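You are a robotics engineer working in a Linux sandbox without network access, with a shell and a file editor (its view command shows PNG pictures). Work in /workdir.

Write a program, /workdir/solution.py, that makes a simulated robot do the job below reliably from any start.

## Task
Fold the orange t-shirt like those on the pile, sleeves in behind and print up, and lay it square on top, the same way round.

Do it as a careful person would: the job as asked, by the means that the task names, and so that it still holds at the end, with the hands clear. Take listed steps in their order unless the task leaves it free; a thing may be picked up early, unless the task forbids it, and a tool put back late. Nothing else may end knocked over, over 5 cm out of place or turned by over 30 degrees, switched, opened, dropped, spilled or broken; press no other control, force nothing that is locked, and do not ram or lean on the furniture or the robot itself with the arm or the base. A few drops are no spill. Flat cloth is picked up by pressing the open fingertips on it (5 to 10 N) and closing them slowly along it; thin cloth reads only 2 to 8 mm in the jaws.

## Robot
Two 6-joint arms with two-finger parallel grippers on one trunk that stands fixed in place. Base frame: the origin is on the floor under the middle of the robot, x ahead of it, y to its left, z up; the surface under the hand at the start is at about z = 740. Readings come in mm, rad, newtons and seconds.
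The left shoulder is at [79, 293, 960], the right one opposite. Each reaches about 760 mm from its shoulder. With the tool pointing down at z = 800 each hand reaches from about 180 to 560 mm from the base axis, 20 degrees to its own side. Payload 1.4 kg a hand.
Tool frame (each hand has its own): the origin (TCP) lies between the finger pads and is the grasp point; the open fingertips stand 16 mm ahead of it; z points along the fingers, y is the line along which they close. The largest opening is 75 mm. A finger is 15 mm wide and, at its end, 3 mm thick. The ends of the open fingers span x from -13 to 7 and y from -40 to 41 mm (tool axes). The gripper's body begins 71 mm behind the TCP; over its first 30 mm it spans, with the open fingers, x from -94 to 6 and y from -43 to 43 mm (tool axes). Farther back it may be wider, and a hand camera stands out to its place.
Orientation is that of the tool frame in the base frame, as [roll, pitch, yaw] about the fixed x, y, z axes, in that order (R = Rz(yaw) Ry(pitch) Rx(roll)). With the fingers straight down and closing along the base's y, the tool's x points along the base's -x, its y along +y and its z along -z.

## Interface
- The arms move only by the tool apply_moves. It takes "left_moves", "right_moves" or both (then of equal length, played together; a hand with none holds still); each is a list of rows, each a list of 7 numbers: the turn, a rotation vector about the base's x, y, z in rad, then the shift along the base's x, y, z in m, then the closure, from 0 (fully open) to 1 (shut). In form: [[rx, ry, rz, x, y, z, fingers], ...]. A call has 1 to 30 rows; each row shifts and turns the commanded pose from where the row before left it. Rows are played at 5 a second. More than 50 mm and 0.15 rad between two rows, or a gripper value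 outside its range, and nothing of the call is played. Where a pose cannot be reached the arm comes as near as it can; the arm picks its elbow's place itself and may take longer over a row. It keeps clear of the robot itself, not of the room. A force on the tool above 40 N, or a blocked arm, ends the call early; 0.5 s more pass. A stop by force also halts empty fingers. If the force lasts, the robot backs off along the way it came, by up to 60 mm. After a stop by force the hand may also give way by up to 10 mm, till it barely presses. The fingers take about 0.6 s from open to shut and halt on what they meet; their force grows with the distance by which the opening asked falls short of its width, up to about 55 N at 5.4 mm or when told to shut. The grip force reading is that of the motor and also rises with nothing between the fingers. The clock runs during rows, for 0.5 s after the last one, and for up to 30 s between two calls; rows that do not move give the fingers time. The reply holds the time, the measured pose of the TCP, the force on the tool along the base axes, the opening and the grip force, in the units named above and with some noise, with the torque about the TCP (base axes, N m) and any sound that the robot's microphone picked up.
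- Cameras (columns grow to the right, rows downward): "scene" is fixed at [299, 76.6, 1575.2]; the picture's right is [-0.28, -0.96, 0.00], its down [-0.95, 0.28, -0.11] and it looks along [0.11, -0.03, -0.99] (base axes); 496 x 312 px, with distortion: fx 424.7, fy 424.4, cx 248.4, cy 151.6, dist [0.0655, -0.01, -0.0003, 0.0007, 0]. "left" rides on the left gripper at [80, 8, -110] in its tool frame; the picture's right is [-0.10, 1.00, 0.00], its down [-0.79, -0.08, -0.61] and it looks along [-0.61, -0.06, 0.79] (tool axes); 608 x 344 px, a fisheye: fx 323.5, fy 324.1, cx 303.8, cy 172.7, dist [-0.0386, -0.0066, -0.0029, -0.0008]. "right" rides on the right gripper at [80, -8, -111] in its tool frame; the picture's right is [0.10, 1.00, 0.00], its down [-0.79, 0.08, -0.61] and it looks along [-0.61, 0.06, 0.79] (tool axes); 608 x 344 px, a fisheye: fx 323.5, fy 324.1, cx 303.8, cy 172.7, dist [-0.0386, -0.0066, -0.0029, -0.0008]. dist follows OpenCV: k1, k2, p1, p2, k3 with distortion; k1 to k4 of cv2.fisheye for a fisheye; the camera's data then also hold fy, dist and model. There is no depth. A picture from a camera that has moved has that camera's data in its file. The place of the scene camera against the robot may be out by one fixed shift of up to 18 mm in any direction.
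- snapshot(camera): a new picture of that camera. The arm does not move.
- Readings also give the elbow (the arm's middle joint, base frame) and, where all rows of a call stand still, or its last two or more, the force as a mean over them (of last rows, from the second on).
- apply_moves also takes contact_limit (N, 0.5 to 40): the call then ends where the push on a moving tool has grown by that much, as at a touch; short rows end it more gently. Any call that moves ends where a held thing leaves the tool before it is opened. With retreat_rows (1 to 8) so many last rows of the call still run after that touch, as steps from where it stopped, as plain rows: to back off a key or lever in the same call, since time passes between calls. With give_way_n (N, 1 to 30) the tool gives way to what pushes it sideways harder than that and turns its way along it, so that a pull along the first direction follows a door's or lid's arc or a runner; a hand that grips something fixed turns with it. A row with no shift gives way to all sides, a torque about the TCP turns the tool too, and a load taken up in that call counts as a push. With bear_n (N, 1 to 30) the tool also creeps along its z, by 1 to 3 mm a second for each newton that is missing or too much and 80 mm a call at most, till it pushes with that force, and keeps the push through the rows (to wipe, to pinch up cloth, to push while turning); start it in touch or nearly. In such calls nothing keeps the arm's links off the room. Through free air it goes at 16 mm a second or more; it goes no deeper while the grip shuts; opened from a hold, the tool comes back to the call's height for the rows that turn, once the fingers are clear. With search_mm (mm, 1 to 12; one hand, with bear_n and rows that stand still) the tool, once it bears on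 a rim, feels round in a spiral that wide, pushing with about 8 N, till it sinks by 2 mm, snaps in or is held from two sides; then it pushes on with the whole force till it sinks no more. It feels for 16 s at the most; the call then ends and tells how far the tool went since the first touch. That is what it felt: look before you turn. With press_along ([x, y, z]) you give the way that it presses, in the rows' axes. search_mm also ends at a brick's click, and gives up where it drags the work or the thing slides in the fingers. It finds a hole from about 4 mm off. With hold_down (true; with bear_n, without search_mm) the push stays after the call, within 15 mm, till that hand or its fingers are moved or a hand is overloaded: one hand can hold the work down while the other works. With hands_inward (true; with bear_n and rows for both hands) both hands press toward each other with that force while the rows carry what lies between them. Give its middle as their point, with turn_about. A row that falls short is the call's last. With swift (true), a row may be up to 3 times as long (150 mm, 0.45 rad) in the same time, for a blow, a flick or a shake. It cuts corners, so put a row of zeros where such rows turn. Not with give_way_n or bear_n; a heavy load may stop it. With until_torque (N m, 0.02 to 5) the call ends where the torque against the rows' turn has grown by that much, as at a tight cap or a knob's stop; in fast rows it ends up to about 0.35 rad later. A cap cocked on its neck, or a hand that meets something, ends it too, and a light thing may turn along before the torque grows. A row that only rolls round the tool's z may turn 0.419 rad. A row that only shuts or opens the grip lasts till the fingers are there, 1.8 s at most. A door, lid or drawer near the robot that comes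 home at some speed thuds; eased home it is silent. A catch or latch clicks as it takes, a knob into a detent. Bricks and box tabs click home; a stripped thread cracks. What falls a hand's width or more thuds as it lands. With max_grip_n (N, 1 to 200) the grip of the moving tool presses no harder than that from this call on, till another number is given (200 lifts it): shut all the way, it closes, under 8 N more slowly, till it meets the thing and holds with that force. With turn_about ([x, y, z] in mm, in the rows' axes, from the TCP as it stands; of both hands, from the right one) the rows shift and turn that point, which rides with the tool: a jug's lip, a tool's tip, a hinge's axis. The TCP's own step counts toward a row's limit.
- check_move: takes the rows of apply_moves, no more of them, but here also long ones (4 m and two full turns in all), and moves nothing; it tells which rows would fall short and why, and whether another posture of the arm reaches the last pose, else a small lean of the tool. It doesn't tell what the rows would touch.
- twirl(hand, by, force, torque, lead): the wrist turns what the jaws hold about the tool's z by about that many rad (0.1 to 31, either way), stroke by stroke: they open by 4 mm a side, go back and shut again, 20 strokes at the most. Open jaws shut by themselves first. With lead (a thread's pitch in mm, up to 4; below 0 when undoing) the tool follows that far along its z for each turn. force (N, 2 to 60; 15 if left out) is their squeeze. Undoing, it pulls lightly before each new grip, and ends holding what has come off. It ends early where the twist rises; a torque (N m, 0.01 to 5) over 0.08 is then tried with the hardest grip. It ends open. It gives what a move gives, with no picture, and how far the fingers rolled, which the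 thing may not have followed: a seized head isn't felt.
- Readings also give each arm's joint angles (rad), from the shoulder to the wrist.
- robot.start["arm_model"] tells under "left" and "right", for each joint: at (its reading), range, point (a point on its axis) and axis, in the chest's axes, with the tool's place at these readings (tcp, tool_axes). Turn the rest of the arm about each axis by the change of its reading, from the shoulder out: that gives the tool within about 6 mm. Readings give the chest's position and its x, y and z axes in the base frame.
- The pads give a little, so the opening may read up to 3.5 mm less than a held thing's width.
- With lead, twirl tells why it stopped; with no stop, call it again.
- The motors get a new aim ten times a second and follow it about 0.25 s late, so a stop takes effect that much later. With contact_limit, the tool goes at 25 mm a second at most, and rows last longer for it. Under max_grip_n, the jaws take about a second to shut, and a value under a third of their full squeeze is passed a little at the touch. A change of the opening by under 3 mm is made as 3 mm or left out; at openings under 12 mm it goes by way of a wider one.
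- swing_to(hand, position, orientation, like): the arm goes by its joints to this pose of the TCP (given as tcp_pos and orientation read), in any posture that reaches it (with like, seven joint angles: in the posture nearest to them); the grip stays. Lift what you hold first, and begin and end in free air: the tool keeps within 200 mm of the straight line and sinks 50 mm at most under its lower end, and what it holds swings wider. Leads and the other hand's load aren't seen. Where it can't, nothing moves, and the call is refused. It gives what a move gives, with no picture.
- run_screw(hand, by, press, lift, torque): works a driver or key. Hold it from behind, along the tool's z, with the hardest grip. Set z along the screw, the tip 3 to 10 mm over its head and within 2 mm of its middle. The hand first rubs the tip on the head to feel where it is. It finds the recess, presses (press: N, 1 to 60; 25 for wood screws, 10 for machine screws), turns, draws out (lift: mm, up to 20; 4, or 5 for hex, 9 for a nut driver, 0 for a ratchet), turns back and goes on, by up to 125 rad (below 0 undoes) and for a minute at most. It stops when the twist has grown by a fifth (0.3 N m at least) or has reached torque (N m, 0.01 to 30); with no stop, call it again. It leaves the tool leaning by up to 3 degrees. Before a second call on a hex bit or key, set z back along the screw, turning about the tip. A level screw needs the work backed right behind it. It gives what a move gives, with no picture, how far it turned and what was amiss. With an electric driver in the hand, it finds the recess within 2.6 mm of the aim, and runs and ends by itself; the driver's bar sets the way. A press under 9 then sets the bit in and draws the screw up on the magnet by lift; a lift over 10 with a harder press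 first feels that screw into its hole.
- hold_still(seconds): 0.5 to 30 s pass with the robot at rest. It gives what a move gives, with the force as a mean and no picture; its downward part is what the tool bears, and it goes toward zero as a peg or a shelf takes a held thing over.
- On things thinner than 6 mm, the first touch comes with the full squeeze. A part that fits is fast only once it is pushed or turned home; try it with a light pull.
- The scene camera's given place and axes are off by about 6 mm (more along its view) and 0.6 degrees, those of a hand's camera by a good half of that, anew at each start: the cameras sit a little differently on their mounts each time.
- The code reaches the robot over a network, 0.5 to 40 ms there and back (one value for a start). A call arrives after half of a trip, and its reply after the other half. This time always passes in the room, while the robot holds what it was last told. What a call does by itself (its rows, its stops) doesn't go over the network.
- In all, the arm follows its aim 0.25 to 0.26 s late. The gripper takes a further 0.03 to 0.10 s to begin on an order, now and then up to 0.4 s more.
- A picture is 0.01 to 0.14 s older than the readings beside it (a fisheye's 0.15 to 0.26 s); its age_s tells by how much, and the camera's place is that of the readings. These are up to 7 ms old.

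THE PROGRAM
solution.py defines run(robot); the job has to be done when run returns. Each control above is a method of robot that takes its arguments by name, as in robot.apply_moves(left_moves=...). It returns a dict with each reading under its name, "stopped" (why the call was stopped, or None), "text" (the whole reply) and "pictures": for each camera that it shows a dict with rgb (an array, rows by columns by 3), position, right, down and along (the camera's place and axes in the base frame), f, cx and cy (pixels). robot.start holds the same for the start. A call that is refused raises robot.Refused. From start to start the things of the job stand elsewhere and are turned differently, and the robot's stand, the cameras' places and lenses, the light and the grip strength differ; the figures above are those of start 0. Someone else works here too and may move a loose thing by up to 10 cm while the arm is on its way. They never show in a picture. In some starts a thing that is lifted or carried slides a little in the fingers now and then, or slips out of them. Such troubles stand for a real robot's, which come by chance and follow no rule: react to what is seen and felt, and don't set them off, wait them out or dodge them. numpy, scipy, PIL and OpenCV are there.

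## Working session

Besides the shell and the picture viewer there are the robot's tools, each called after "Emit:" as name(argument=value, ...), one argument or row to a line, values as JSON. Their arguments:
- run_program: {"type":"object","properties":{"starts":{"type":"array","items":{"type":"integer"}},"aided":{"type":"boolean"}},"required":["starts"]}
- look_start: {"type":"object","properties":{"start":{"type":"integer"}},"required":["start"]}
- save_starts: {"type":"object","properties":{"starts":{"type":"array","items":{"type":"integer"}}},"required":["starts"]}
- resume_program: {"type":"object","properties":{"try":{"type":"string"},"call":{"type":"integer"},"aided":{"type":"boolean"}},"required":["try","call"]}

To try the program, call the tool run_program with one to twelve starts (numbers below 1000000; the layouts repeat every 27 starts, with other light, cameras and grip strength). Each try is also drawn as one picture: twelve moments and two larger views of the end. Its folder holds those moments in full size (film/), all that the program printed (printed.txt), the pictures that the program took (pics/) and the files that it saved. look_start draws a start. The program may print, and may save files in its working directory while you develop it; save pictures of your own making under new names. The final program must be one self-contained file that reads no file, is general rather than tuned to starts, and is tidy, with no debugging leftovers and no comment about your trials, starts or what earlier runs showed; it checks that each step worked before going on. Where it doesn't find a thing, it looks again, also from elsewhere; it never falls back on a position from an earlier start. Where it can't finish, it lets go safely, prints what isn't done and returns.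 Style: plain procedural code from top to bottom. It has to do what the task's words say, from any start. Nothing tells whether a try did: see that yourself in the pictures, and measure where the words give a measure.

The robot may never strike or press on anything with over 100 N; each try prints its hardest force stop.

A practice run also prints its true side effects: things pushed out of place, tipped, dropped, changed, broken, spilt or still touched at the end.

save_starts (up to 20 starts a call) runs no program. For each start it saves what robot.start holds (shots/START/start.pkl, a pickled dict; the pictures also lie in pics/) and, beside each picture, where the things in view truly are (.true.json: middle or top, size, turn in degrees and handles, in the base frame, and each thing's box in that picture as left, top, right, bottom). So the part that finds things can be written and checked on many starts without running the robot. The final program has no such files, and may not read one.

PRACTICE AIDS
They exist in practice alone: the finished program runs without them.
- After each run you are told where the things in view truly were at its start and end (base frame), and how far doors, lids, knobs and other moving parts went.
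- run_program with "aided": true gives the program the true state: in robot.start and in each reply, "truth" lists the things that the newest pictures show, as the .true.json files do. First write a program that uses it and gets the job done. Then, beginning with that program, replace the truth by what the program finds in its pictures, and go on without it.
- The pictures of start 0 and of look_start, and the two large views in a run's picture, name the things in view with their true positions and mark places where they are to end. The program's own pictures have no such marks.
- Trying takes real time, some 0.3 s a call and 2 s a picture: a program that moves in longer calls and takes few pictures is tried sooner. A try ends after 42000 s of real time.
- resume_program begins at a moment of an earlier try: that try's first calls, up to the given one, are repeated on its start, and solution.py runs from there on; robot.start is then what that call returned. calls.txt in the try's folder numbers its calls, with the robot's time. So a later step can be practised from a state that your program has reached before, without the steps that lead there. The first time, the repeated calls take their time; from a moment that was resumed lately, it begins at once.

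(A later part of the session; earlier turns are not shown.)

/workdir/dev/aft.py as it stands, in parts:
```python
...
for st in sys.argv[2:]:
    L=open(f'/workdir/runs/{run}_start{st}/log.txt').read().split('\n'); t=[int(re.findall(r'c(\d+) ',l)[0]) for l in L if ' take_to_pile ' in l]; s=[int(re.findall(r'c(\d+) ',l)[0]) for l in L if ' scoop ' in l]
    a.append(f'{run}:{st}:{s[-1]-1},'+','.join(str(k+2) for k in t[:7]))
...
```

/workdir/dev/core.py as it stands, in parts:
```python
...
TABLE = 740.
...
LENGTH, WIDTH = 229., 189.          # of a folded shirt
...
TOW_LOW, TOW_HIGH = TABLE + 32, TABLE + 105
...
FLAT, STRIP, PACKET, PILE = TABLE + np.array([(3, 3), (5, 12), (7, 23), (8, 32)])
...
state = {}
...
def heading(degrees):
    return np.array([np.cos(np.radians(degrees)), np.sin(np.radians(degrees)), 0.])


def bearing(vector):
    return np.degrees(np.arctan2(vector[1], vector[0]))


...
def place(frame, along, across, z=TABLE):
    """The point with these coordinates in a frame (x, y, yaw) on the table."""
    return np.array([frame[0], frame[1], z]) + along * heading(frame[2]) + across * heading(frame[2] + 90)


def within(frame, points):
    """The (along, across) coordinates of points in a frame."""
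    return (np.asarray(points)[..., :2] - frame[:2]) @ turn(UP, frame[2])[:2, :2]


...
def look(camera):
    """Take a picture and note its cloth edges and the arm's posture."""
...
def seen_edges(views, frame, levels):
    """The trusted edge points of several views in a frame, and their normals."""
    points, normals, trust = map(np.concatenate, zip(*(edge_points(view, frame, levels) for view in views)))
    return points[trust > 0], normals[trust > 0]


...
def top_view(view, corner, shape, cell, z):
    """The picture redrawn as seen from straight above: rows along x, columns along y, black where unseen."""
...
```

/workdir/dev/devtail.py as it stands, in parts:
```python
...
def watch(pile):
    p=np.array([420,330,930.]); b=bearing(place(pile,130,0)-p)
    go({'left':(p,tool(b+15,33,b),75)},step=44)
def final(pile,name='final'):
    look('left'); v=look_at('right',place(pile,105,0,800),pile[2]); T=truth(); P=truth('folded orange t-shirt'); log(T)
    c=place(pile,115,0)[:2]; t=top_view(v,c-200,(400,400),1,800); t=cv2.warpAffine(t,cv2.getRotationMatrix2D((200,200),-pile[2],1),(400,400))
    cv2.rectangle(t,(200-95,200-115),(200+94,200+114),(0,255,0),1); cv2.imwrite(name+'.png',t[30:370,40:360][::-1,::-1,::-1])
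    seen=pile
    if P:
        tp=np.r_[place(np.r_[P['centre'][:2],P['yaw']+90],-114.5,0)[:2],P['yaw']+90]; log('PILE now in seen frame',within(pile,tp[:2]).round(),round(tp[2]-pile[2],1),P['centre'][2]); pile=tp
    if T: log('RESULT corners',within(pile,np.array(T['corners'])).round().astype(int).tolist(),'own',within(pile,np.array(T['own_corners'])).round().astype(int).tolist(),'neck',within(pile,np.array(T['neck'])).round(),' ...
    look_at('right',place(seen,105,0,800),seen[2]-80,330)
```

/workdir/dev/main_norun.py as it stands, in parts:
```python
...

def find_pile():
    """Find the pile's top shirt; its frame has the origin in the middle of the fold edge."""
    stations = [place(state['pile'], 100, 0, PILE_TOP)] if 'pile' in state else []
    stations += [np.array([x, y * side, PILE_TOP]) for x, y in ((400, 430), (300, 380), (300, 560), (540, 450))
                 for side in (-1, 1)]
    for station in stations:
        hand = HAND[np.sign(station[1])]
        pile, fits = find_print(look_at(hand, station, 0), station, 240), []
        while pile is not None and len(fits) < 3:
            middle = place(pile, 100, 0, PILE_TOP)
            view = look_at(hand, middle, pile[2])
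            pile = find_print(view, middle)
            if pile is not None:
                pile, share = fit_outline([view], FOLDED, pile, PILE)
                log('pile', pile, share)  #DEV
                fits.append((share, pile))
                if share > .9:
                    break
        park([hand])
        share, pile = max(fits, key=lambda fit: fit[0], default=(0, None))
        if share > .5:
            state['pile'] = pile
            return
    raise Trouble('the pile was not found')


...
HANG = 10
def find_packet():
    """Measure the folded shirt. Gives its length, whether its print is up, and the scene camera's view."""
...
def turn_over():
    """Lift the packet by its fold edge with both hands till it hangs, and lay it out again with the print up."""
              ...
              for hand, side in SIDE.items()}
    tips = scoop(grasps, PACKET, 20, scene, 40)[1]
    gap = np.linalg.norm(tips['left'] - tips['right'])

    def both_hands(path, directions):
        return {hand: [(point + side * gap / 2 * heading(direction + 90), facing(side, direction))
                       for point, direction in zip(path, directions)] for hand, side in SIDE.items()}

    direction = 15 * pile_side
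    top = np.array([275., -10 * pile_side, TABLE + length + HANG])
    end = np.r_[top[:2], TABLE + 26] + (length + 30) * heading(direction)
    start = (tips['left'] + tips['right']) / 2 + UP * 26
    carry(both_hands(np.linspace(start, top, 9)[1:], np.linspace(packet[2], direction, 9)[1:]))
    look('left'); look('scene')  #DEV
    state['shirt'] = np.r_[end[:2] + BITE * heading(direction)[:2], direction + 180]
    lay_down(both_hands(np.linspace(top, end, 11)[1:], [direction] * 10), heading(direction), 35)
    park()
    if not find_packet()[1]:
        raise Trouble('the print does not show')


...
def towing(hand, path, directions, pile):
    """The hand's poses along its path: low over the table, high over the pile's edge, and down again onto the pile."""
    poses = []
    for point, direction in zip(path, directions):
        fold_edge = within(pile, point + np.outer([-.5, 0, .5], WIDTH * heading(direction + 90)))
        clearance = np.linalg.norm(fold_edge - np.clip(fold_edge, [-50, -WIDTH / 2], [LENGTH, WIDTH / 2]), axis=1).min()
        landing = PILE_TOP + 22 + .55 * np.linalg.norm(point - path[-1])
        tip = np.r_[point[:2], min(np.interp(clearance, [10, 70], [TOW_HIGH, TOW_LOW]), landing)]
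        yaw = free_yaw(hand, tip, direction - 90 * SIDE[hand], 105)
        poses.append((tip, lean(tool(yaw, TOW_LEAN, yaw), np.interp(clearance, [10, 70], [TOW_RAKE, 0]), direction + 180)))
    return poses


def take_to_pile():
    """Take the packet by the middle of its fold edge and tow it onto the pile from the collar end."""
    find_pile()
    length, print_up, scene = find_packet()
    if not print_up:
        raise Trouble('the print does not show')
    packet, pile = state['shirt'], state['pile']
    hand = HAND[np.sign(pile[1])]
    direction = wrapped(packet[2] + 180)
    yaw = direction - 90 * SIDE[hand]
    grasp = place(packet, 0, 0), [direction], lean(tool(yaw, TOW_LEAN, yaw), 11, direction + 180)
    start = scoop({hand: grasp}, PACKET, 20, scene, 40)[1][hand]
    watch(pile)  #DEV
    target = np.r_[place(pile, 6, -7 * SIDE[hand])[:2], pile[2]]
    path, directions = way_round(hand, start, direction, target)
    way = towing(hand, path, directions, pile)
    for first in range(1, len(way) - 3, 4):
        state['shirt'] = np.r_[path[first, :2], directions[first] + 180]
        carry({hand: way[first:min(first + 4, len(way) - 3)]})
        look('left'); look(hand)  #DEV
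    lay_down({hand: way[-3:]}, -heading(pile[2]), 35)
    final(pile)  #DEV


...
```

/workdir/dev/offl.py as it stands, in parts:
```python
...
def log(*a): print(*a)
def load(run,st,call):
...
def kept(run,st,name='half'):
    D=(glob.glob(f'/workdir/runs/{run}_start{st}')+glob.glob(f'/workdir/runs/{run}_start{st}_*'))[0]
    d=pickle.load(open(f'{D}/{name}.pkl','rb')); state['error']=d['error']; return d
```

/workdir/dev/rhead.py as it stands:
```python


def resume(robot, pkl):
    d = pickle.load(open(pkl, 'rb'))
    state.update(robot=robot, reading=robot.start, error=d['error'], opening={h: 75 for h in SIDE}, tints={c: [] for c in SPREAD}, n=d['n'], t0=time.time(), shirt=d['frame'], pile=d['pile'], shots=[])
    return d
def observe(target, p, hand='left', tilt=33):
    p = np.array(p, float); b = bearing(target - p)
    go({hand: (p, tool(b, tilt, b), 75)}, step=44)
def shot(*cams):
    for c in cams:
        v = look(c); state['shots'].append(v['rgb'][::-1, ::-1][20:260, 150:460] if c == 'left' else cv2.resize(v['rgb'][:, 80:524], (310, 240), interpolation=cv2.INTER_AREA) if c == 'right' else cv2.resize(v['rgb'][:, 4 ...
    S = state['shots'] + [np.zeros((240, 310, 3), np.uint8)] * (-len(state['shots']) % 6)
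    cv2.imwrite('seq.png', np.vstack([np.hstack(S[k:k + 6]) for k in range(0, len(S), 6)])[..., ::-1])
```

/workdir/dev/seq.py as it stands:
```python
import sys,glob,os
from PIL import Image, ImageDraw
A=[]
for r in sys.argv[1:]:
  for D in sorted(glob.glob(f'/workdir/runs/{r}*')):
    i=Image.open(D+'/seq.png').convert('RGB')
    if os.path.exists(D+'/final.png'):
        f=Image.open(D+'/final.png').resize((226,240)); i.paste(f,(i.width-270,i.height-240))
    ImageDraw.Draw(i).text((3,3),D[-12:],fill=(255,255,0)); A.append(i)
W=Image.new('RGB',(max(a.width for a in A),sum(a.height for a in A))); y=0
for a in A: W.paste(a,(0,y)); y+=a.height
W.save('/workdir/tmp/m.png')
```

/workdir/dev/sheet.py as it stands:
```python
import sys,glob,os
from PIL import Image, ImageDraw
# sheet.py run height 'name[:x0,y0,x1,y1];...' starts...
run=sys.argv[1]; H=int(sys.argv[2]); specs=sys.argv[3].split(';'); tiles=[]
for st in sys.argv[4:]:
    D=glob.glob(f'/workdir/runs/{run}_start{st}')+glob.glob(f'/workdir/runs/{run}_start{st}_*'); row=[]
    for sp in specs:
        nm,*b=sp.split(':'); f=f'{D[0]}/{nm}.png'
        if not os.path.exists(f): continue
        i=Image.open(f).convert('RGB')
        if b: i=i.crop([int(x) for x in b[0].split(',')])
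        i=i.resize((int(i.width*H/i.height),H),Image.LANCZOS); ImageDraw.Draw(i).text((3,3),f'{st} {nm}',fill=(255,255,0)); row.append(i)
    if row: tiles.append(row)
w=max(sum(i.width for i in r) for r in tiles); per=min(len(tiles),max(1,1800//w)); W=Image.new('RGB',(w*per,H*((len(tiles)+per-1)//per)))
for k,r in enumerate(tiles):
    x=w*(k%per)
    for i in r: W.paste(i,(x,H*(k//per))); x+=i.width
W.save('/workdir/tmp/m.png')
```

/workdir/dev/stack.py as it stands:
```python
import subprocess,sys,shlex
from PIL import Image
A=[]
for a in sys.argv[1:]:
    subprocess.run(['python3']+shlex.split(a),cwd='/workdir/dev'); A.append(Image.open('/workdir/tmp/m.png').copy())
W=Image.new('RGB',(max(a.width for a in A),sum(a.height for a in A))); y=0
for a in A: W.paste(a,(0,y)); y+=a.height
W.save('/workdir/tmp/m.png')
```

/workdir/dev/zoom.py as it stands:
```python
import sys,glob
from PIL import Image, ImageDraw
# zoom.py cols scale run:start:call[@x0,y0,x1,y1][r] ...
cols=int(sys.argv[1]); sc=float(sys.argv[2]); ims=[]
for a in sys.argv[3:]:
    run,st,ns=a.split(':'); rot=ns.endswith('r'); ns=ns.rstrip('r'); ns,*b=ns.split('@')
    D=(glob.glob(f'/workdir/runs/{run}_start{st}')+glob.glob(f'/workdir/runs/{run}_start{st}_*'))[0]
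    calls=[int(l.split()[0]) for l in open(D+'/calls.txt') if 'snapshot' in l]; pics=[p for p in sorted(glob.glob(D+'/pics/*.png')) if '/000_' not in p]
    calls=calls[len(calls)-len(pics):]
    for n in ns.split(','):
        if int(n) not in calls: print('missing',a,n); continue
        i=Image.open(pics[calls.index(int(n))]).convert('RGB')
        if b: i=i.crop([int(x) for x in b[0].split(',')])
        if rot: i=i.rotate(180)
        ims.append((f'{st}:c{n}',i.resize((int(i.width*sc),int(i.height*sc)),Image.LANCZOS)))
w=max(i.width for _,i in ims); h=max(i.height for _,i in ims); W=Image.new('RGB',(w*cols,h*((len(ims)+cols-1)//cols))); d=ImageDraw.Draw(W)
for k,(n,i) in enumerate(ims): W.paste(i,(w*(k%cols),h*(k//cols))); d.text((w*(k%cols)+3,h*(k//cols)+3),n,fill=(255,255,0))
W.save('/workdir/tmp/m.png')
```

View /workdir/tmp/m.png

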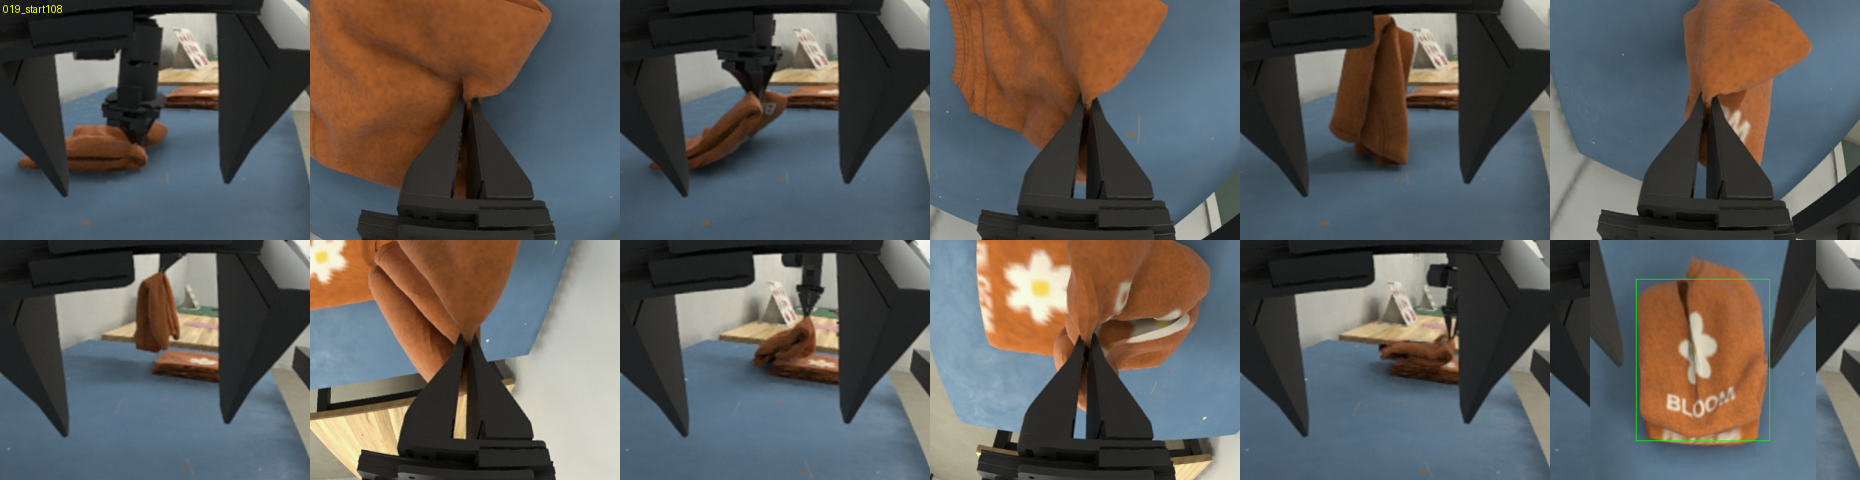

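```bash
cd /workdir/dev; cat > strips.py <<'E'
exec(open('offl.py').read())
run=sys.argv[1]; T=[]
for st in sys.argv[2:]:
    d=kept(run,st,'sides'); v=load(run,st,d['n']); f=d['frame']; c=place(f,220,0)[:2]
    t=top_view(v,c-300,(600,600),1,748); t=cv2.warpAffine(t,cv2.getRotationMatrix2D((300,300),-f[2],1),(600,600))
    for x in (-95,95): cv2.line(t,(300+x,60),(300+x,540),(0,255,0),1)
    t=np.ascontiguousarray(t[50:560,160:440][::-1,::-1,::-1]); cv2.putText(t,st,(3,15),0,.5,(0,255,255)); T.append(t)
    P,N=seen_edges([v],f,STRIP); print(st,[(int(np.median(P[(abs(P[:,0]-u)<20)&(N[:,1]>.7),1])),int(np.median(P[(abs(P[:,0]-u)<20)&(N[:,1]<-.7),1]))) for u in (25,120,220,320,385)])
cv2.imwrite('/workdir/tmp/m.png',np.hstack(T))
E
python3 strips.py 018 109 112 116 117 119 121
```

```text
109 [(99, -95), (98, -94), (-90, -92), (99, -93), (100, -95)]
112 [(96, -94), (96, -94), (-304, -94), (98, -97), (100, -101)]
116 [(89, -90), (-417, -89), (-364, -88), (91, -92), (93, -97)]
117 [(93, -96), (-100, -94), (95, -93), (96, -96), (97, -98)]
119 [(95, -95), (94, -94), (93, -93), (-146, -338), (95, -96)]
121 [(95, -93), (95, -91), (94, -91), (93, -93), (93, -94)]
```

View /workdir/tmp/m.png

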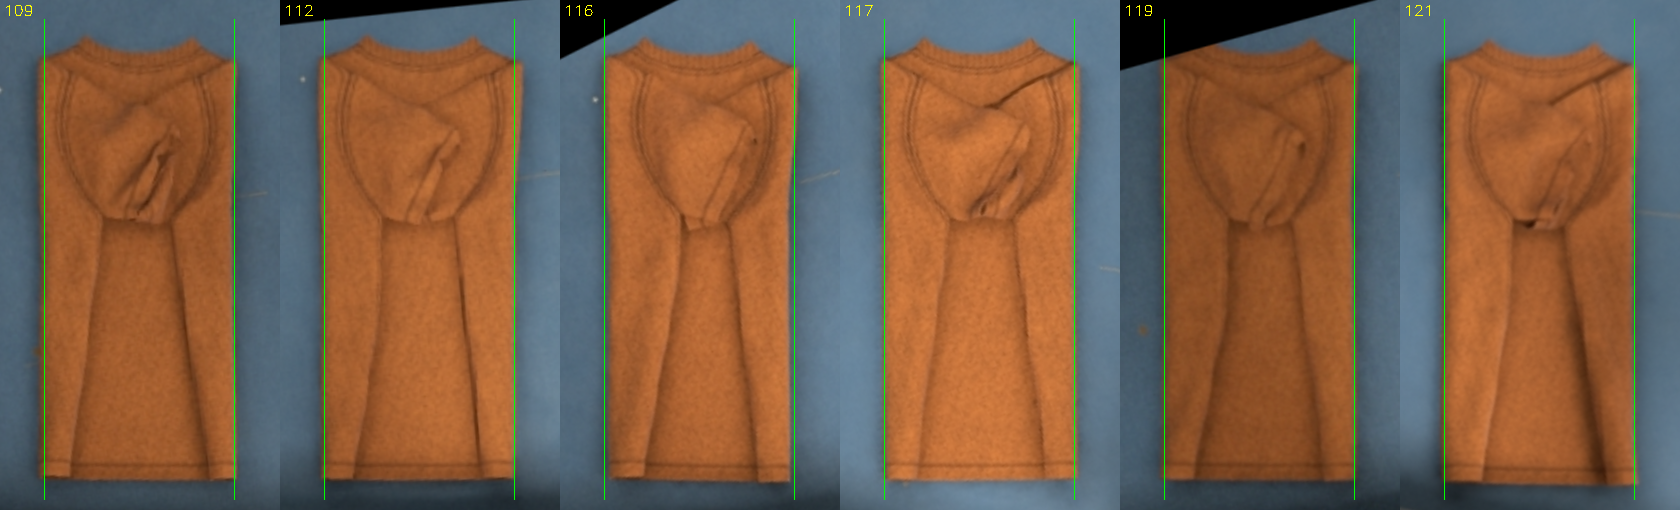

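```bash
cd /workdir/dev; cat > tr.py <<'E'
exec(open('offl.py').read())
import ast
run=sys.argv[1]
for st in sys.argv[2:]:
    T=[ast.literal_eval(l) for l in open(f'/workdir/runs/{run}_start{st}/log.txt') if l.startswith("{'name'")]
    o=''
    for t in T[1:4]:
        C=np.array(t['own_corners']); n=np.array(t['neck']); K=np.array(t['corners'])[:,:2]; f=np.r_[n[:2],bearing(n[:2]-K.mean(0))]
        o+=' | '+str(np.c_[within(f,C[:2]),C[:2,2]-740].round().astype(int).tolist()).replace(' ','')+' top %d'%(t['top_z']-740)
    print(st,o)
print(T[3])
E
python3 tr.py 018 108 109 111 112 114 115 116 117 118 119 120 121; python3 zoom.py 3 .9 018:109:72,82,121 018:116:66,76,115
```

```text
108  | [[-427,-73,8],[-420,75,6]] top 33 | [[-30,-60,23],[-41,66,27]] top 36 | [[-77,76,11],[-92,-35,14]] top 41
109  | [[-426,-91,7],[-424,82,7]] top 28 | [[-26,-71,28],[-41,69,20]] top 40 | [[-66,108,14],[-92,-95,16]] top 36
111  | [[-424,-89,8],[-426,70,7]] top 30 | [[-41,-73,25],[-57,57,26]] top 38 | [[-95,97,19],[-90,-102,17]] top 41
112  | [[-425,-85,8],[-426,82,6]] top 28 | [[-35,-74,28],[-34,73,24]] top 35 | [[-106,69,18],[-82,-84,6]] top 43
114  | [[-422,-72,7],[-419,80,8]] top 28 | [[-45,-60,19],[-44,75,25]] top 38 | [[-78,50,18],[-102,-109,20]] top 39
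115  | [[-425,-84,7],[-422,84,8]] top 38 | [[-32,-56,23],[-54,76,20]] top 39 | [[-76,104,22],[-90,-90,17]] top 44
116  | [[-428,-69,7],[-412,85,14]] top 27 | [[-31,-60,22],[-60,71,21]] top 41 | [[-77,104,25],[-93,-83,9]] top 40
117  | [[-425,-78,7],[-422,88,8]] top 33 | [[-39,-70,26],[-36,68,22]] top 39 | [[-98,76,11],[-79,-103,24]] top 44
118  | [[-420,-80,6],[-428,71,8]] top 38 | [[-31,-72,23],[-18,64,19]] top 37 | [[-100,87,16],[-87,-73,5]] top 40
119  | [[-427,-80,7],[-420,86,6]] top 26 | [[-14,-65,29],[-43,68,25]] top 42 | [[-47,123,18],[-95,-107,11]] top 41
120  | [[-419,-79,7],[-422,76,6]] top 34 | [[-39,-66,23],[-55,63,21]] top 38 | [[-80,97,28],[-83,-67,11]] top 39
121  | [[-426,-85,7],[-423,73,7]] top 31 | [[-37,-68,25],[-49,70,24]] top 37 | [[-88,116,14],[-75,-98,16]] top 42
{'name': 'orange t-shirt', 'centre': [444.0, -40.0, 753.0], 'corners': [[299.0, -95.0, 749.0], [501.0, -152.0, 770.0], [572.0, 3.0, 760.0], [369.0, 91.0, 741.0]], 'top_z': 782.0, 'own_corners': [[358.0, -130.0, 754.0], [436.0, 69.0, 756.0], [405.0, -34.0, 747.0], [381.0, -8.0, 742.0]], 'lies_open': 0.34, 'neck': [327.0, 12.0, 742.0]}
missing 018:109:72,82,121 72
missing 018:109:72,82,121 82
missing 018:109:72,82,121 121
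missing 018:116:66,76,115 66
missing 018:116:66,76,115 76
missing 018:116:66,76,115 115Traceback (most recent call last):
  File "/workdir/dev/zoom.py", line 16, in <module>
    w=max(i.width for _,i in ims); h=max(i.height for _,i in ims); W=Image.new('RGB',(w*cols,h*((len(ims)+cols-1)//cols))); d=ImageDraw.Draw(W)
ValueError: max() iterable argument is empty
```

View /workdir/tmp/m.png

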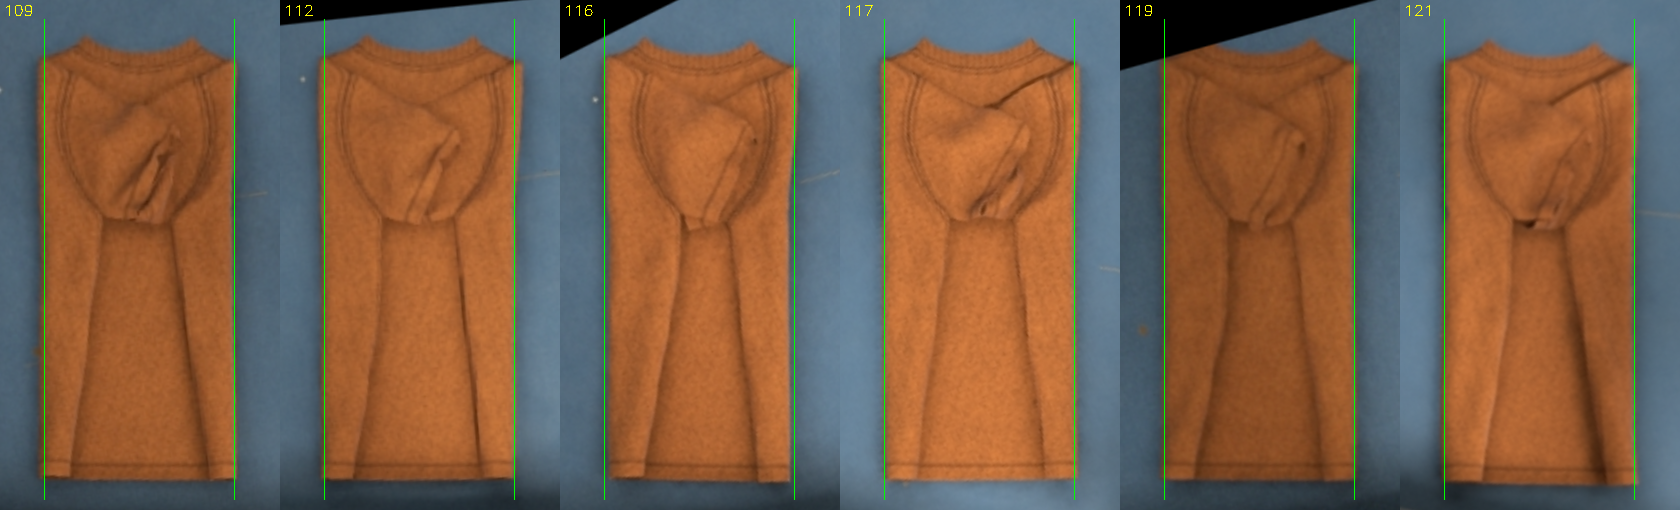

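```bash
cd /workdir/dev; python3 - <<'E'
s=open('main.py').read()
s=s.replace("""    direction = 15 * pile_side
    top = np.array([275., -10 * pile_side, TABLE + length + HANG])
    end = np.r_[top[:2], TABLE + 26] + (length + 30) * heading(direction)
""","""    top = np.array([275., -40 * pile_side, TABLE + length + HANG])
    corner = place(state['pile'], LENGTH, -pile_side * WIDTH / 2, top[2]) - top
    direction = pile_side * min(40, abs(bearing(corner)) - np.degrees(np.arcsin(140 / np.linalg.norm(corner))))
    end = np.r_[top[:2], TABLE + 26] + (length + 20) * heading(direction)
""")
s=s.replace("np.interp(clearance, [10, 70], [TOW_HIGH, TOW_LOW]), landing)]","TOW_HIGH, TOW_LOW + np.linalg.norm(point - path[0]), landing)]")
s=s.replace("        look('left'); look(hand)  #DEV","        shot('left', hand)  #DEV")
s=s.replace("    watch(pile)  #DEV","    watch(pile); shot(hand)  #DEV")
s=s.replace("range(1, len(way) - 3, 4)","range(1, len(way) - 3, 5)").replace("min(first + 4,","min(first + 5,")
s=s.replace("    look('left'); look('scene')  #DEV\n","")
s=s.replace("    find_pile()\n    length, print_up","    if not state.get('quick'): find_pile()\n    length, print_up")
s=s.replace("    if not find_packet()[1]:","    if not state.get('quick') and not find_packet()[1]:")
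open('main.py','w').write(s)
s=open('rhead.py').read()
s=s.replace("v['rgb'][::-1, ::-1][20:260, 150:460] if c == 'left'","cv2.resize(v['rgb'][::-1, ::-1][45:200, 205:405], (310, 240), interpolation=cv2.INTER_CUBIC) if c == 'left'")
s=s.replace("v = look(c); state['shots']","v = look(c); state.setdefault('shots', [])")
open('rhead.py','w').write(s)
E
cat > e12.py <<'E'


def run(robot):
    global TOW_HIGH
    TOW_HIGH = TABLE + 100
    d = resume(robot, '/workdir/runs/018_start108/half.pkl'); state['quick'] = 1
    turn_over()
    take_to_pile()
E
sed '/^def run(robot)/,$d' main.py > main_norun.py; sh mk.sh core.py grasp.py main_norun.py devtail.py rhead.py e12.py
```

```text
(no output)
```

Emit:
resume_program(
  try="018_start108",
  call=100,
  aided=true,
)

```text
start 108: the program ran to its end; ended at 189 s after 69 calls; force stops 0; side effects: none; picture: runs/020_start108/film.png
truly, at the start (base frame, mm): orange t-shirt middle [529.0, -1.0, 742.0], its own corners (two of the hem, then the upper outer ends) [[313.0, -188.0, 742.0], [284.0, 144.0, 742.0], [621.0, 260.0, 743.0], [666.0, -243.0, 743.0]], the middle of its top edge [731.0, 17.0, 742.0], 100% lying open; folded orange t-shirt middle [452.0, -438.0, 771.0], turned -90.0 degrees; folded orange t-shirt middle [462.0, -435.0, 750.0], turned -93.0 degrees
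truly, at the end (base frame, mm): orange t-shirt middle [461.0, -426.0, 801.0], its own corners (two of the hem, then the upper outer ends) [[512.0, -414.0, 791.0], [521.0, -443.0, 797.0], [545.0, -379.0, 803.0], [520.0, -420.0, 807.0]], the middle of its top edge [569.0, -370.0, 779.0], 24% lying open; folded orange t-shirt middle [446.0, -436.0, 771.0], turned -87.0 degrees; folded orange t-shirt middle [462.0, -435.0, 750.0], turned -93.0 degrees
```

```bash
cd /workdir/dev; grep -E 'held|offset|!!|RESULT|PILE|MEASURE|round|KEEP|take_to' ../runs/020_start108/log.txt | cut -c1-150; python3 stack.py "seq.py 020" "sheet.py 020 300 flipped;final 108"
```

```text
MEASURE [437.7  -9.8   7. ] 214 184
KEEP half call 105
   offset left 3.0924202057330303
   offset right 7.441691018830786
   held left 23 4.6
   held right 27 6.0
MEASURE [ 512.5 -119.3  144.4] 239 187
KEEP flipped call 130
   offset right -8.193918631942608
   held right 11 2.4
round -35.641102235306164 room 130
 c143 take_to_pile t=167/371 |r [ 609 -207  838] e=[-7  6 -2] re=2 tilt=20 op=2.4
 c146 take_to_pile t=168/390 |r [ 706 -344  854] e=[ 2  1 14] re=1 tilt=40 op=2.4
 c149 take_to_pile t=171/416 |r [ 692 -496  834] e=[ 1 -1 -6] re=1 tilt=43 op=2.4
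 c152 take_to_pile t=174/453 |r [ 549 -483  832] e=[ 1 -3 -8] re=1 tilt=11 op=2.4
 c155 take_to_pile t=176/480 |r [ 453 -431  845] e=[ 4 -1  5] re=1 tilt=1 op=2.4
PILE now in seen frame [-15.  -4.] 2.7 771.0
RESULT corners [[8, 39], [41, -65], [256, -59], [253, 104]] own [[182, 19], [189, -11], [216, 52], [189, 12]] neck [241.  59.] top 828.0
```

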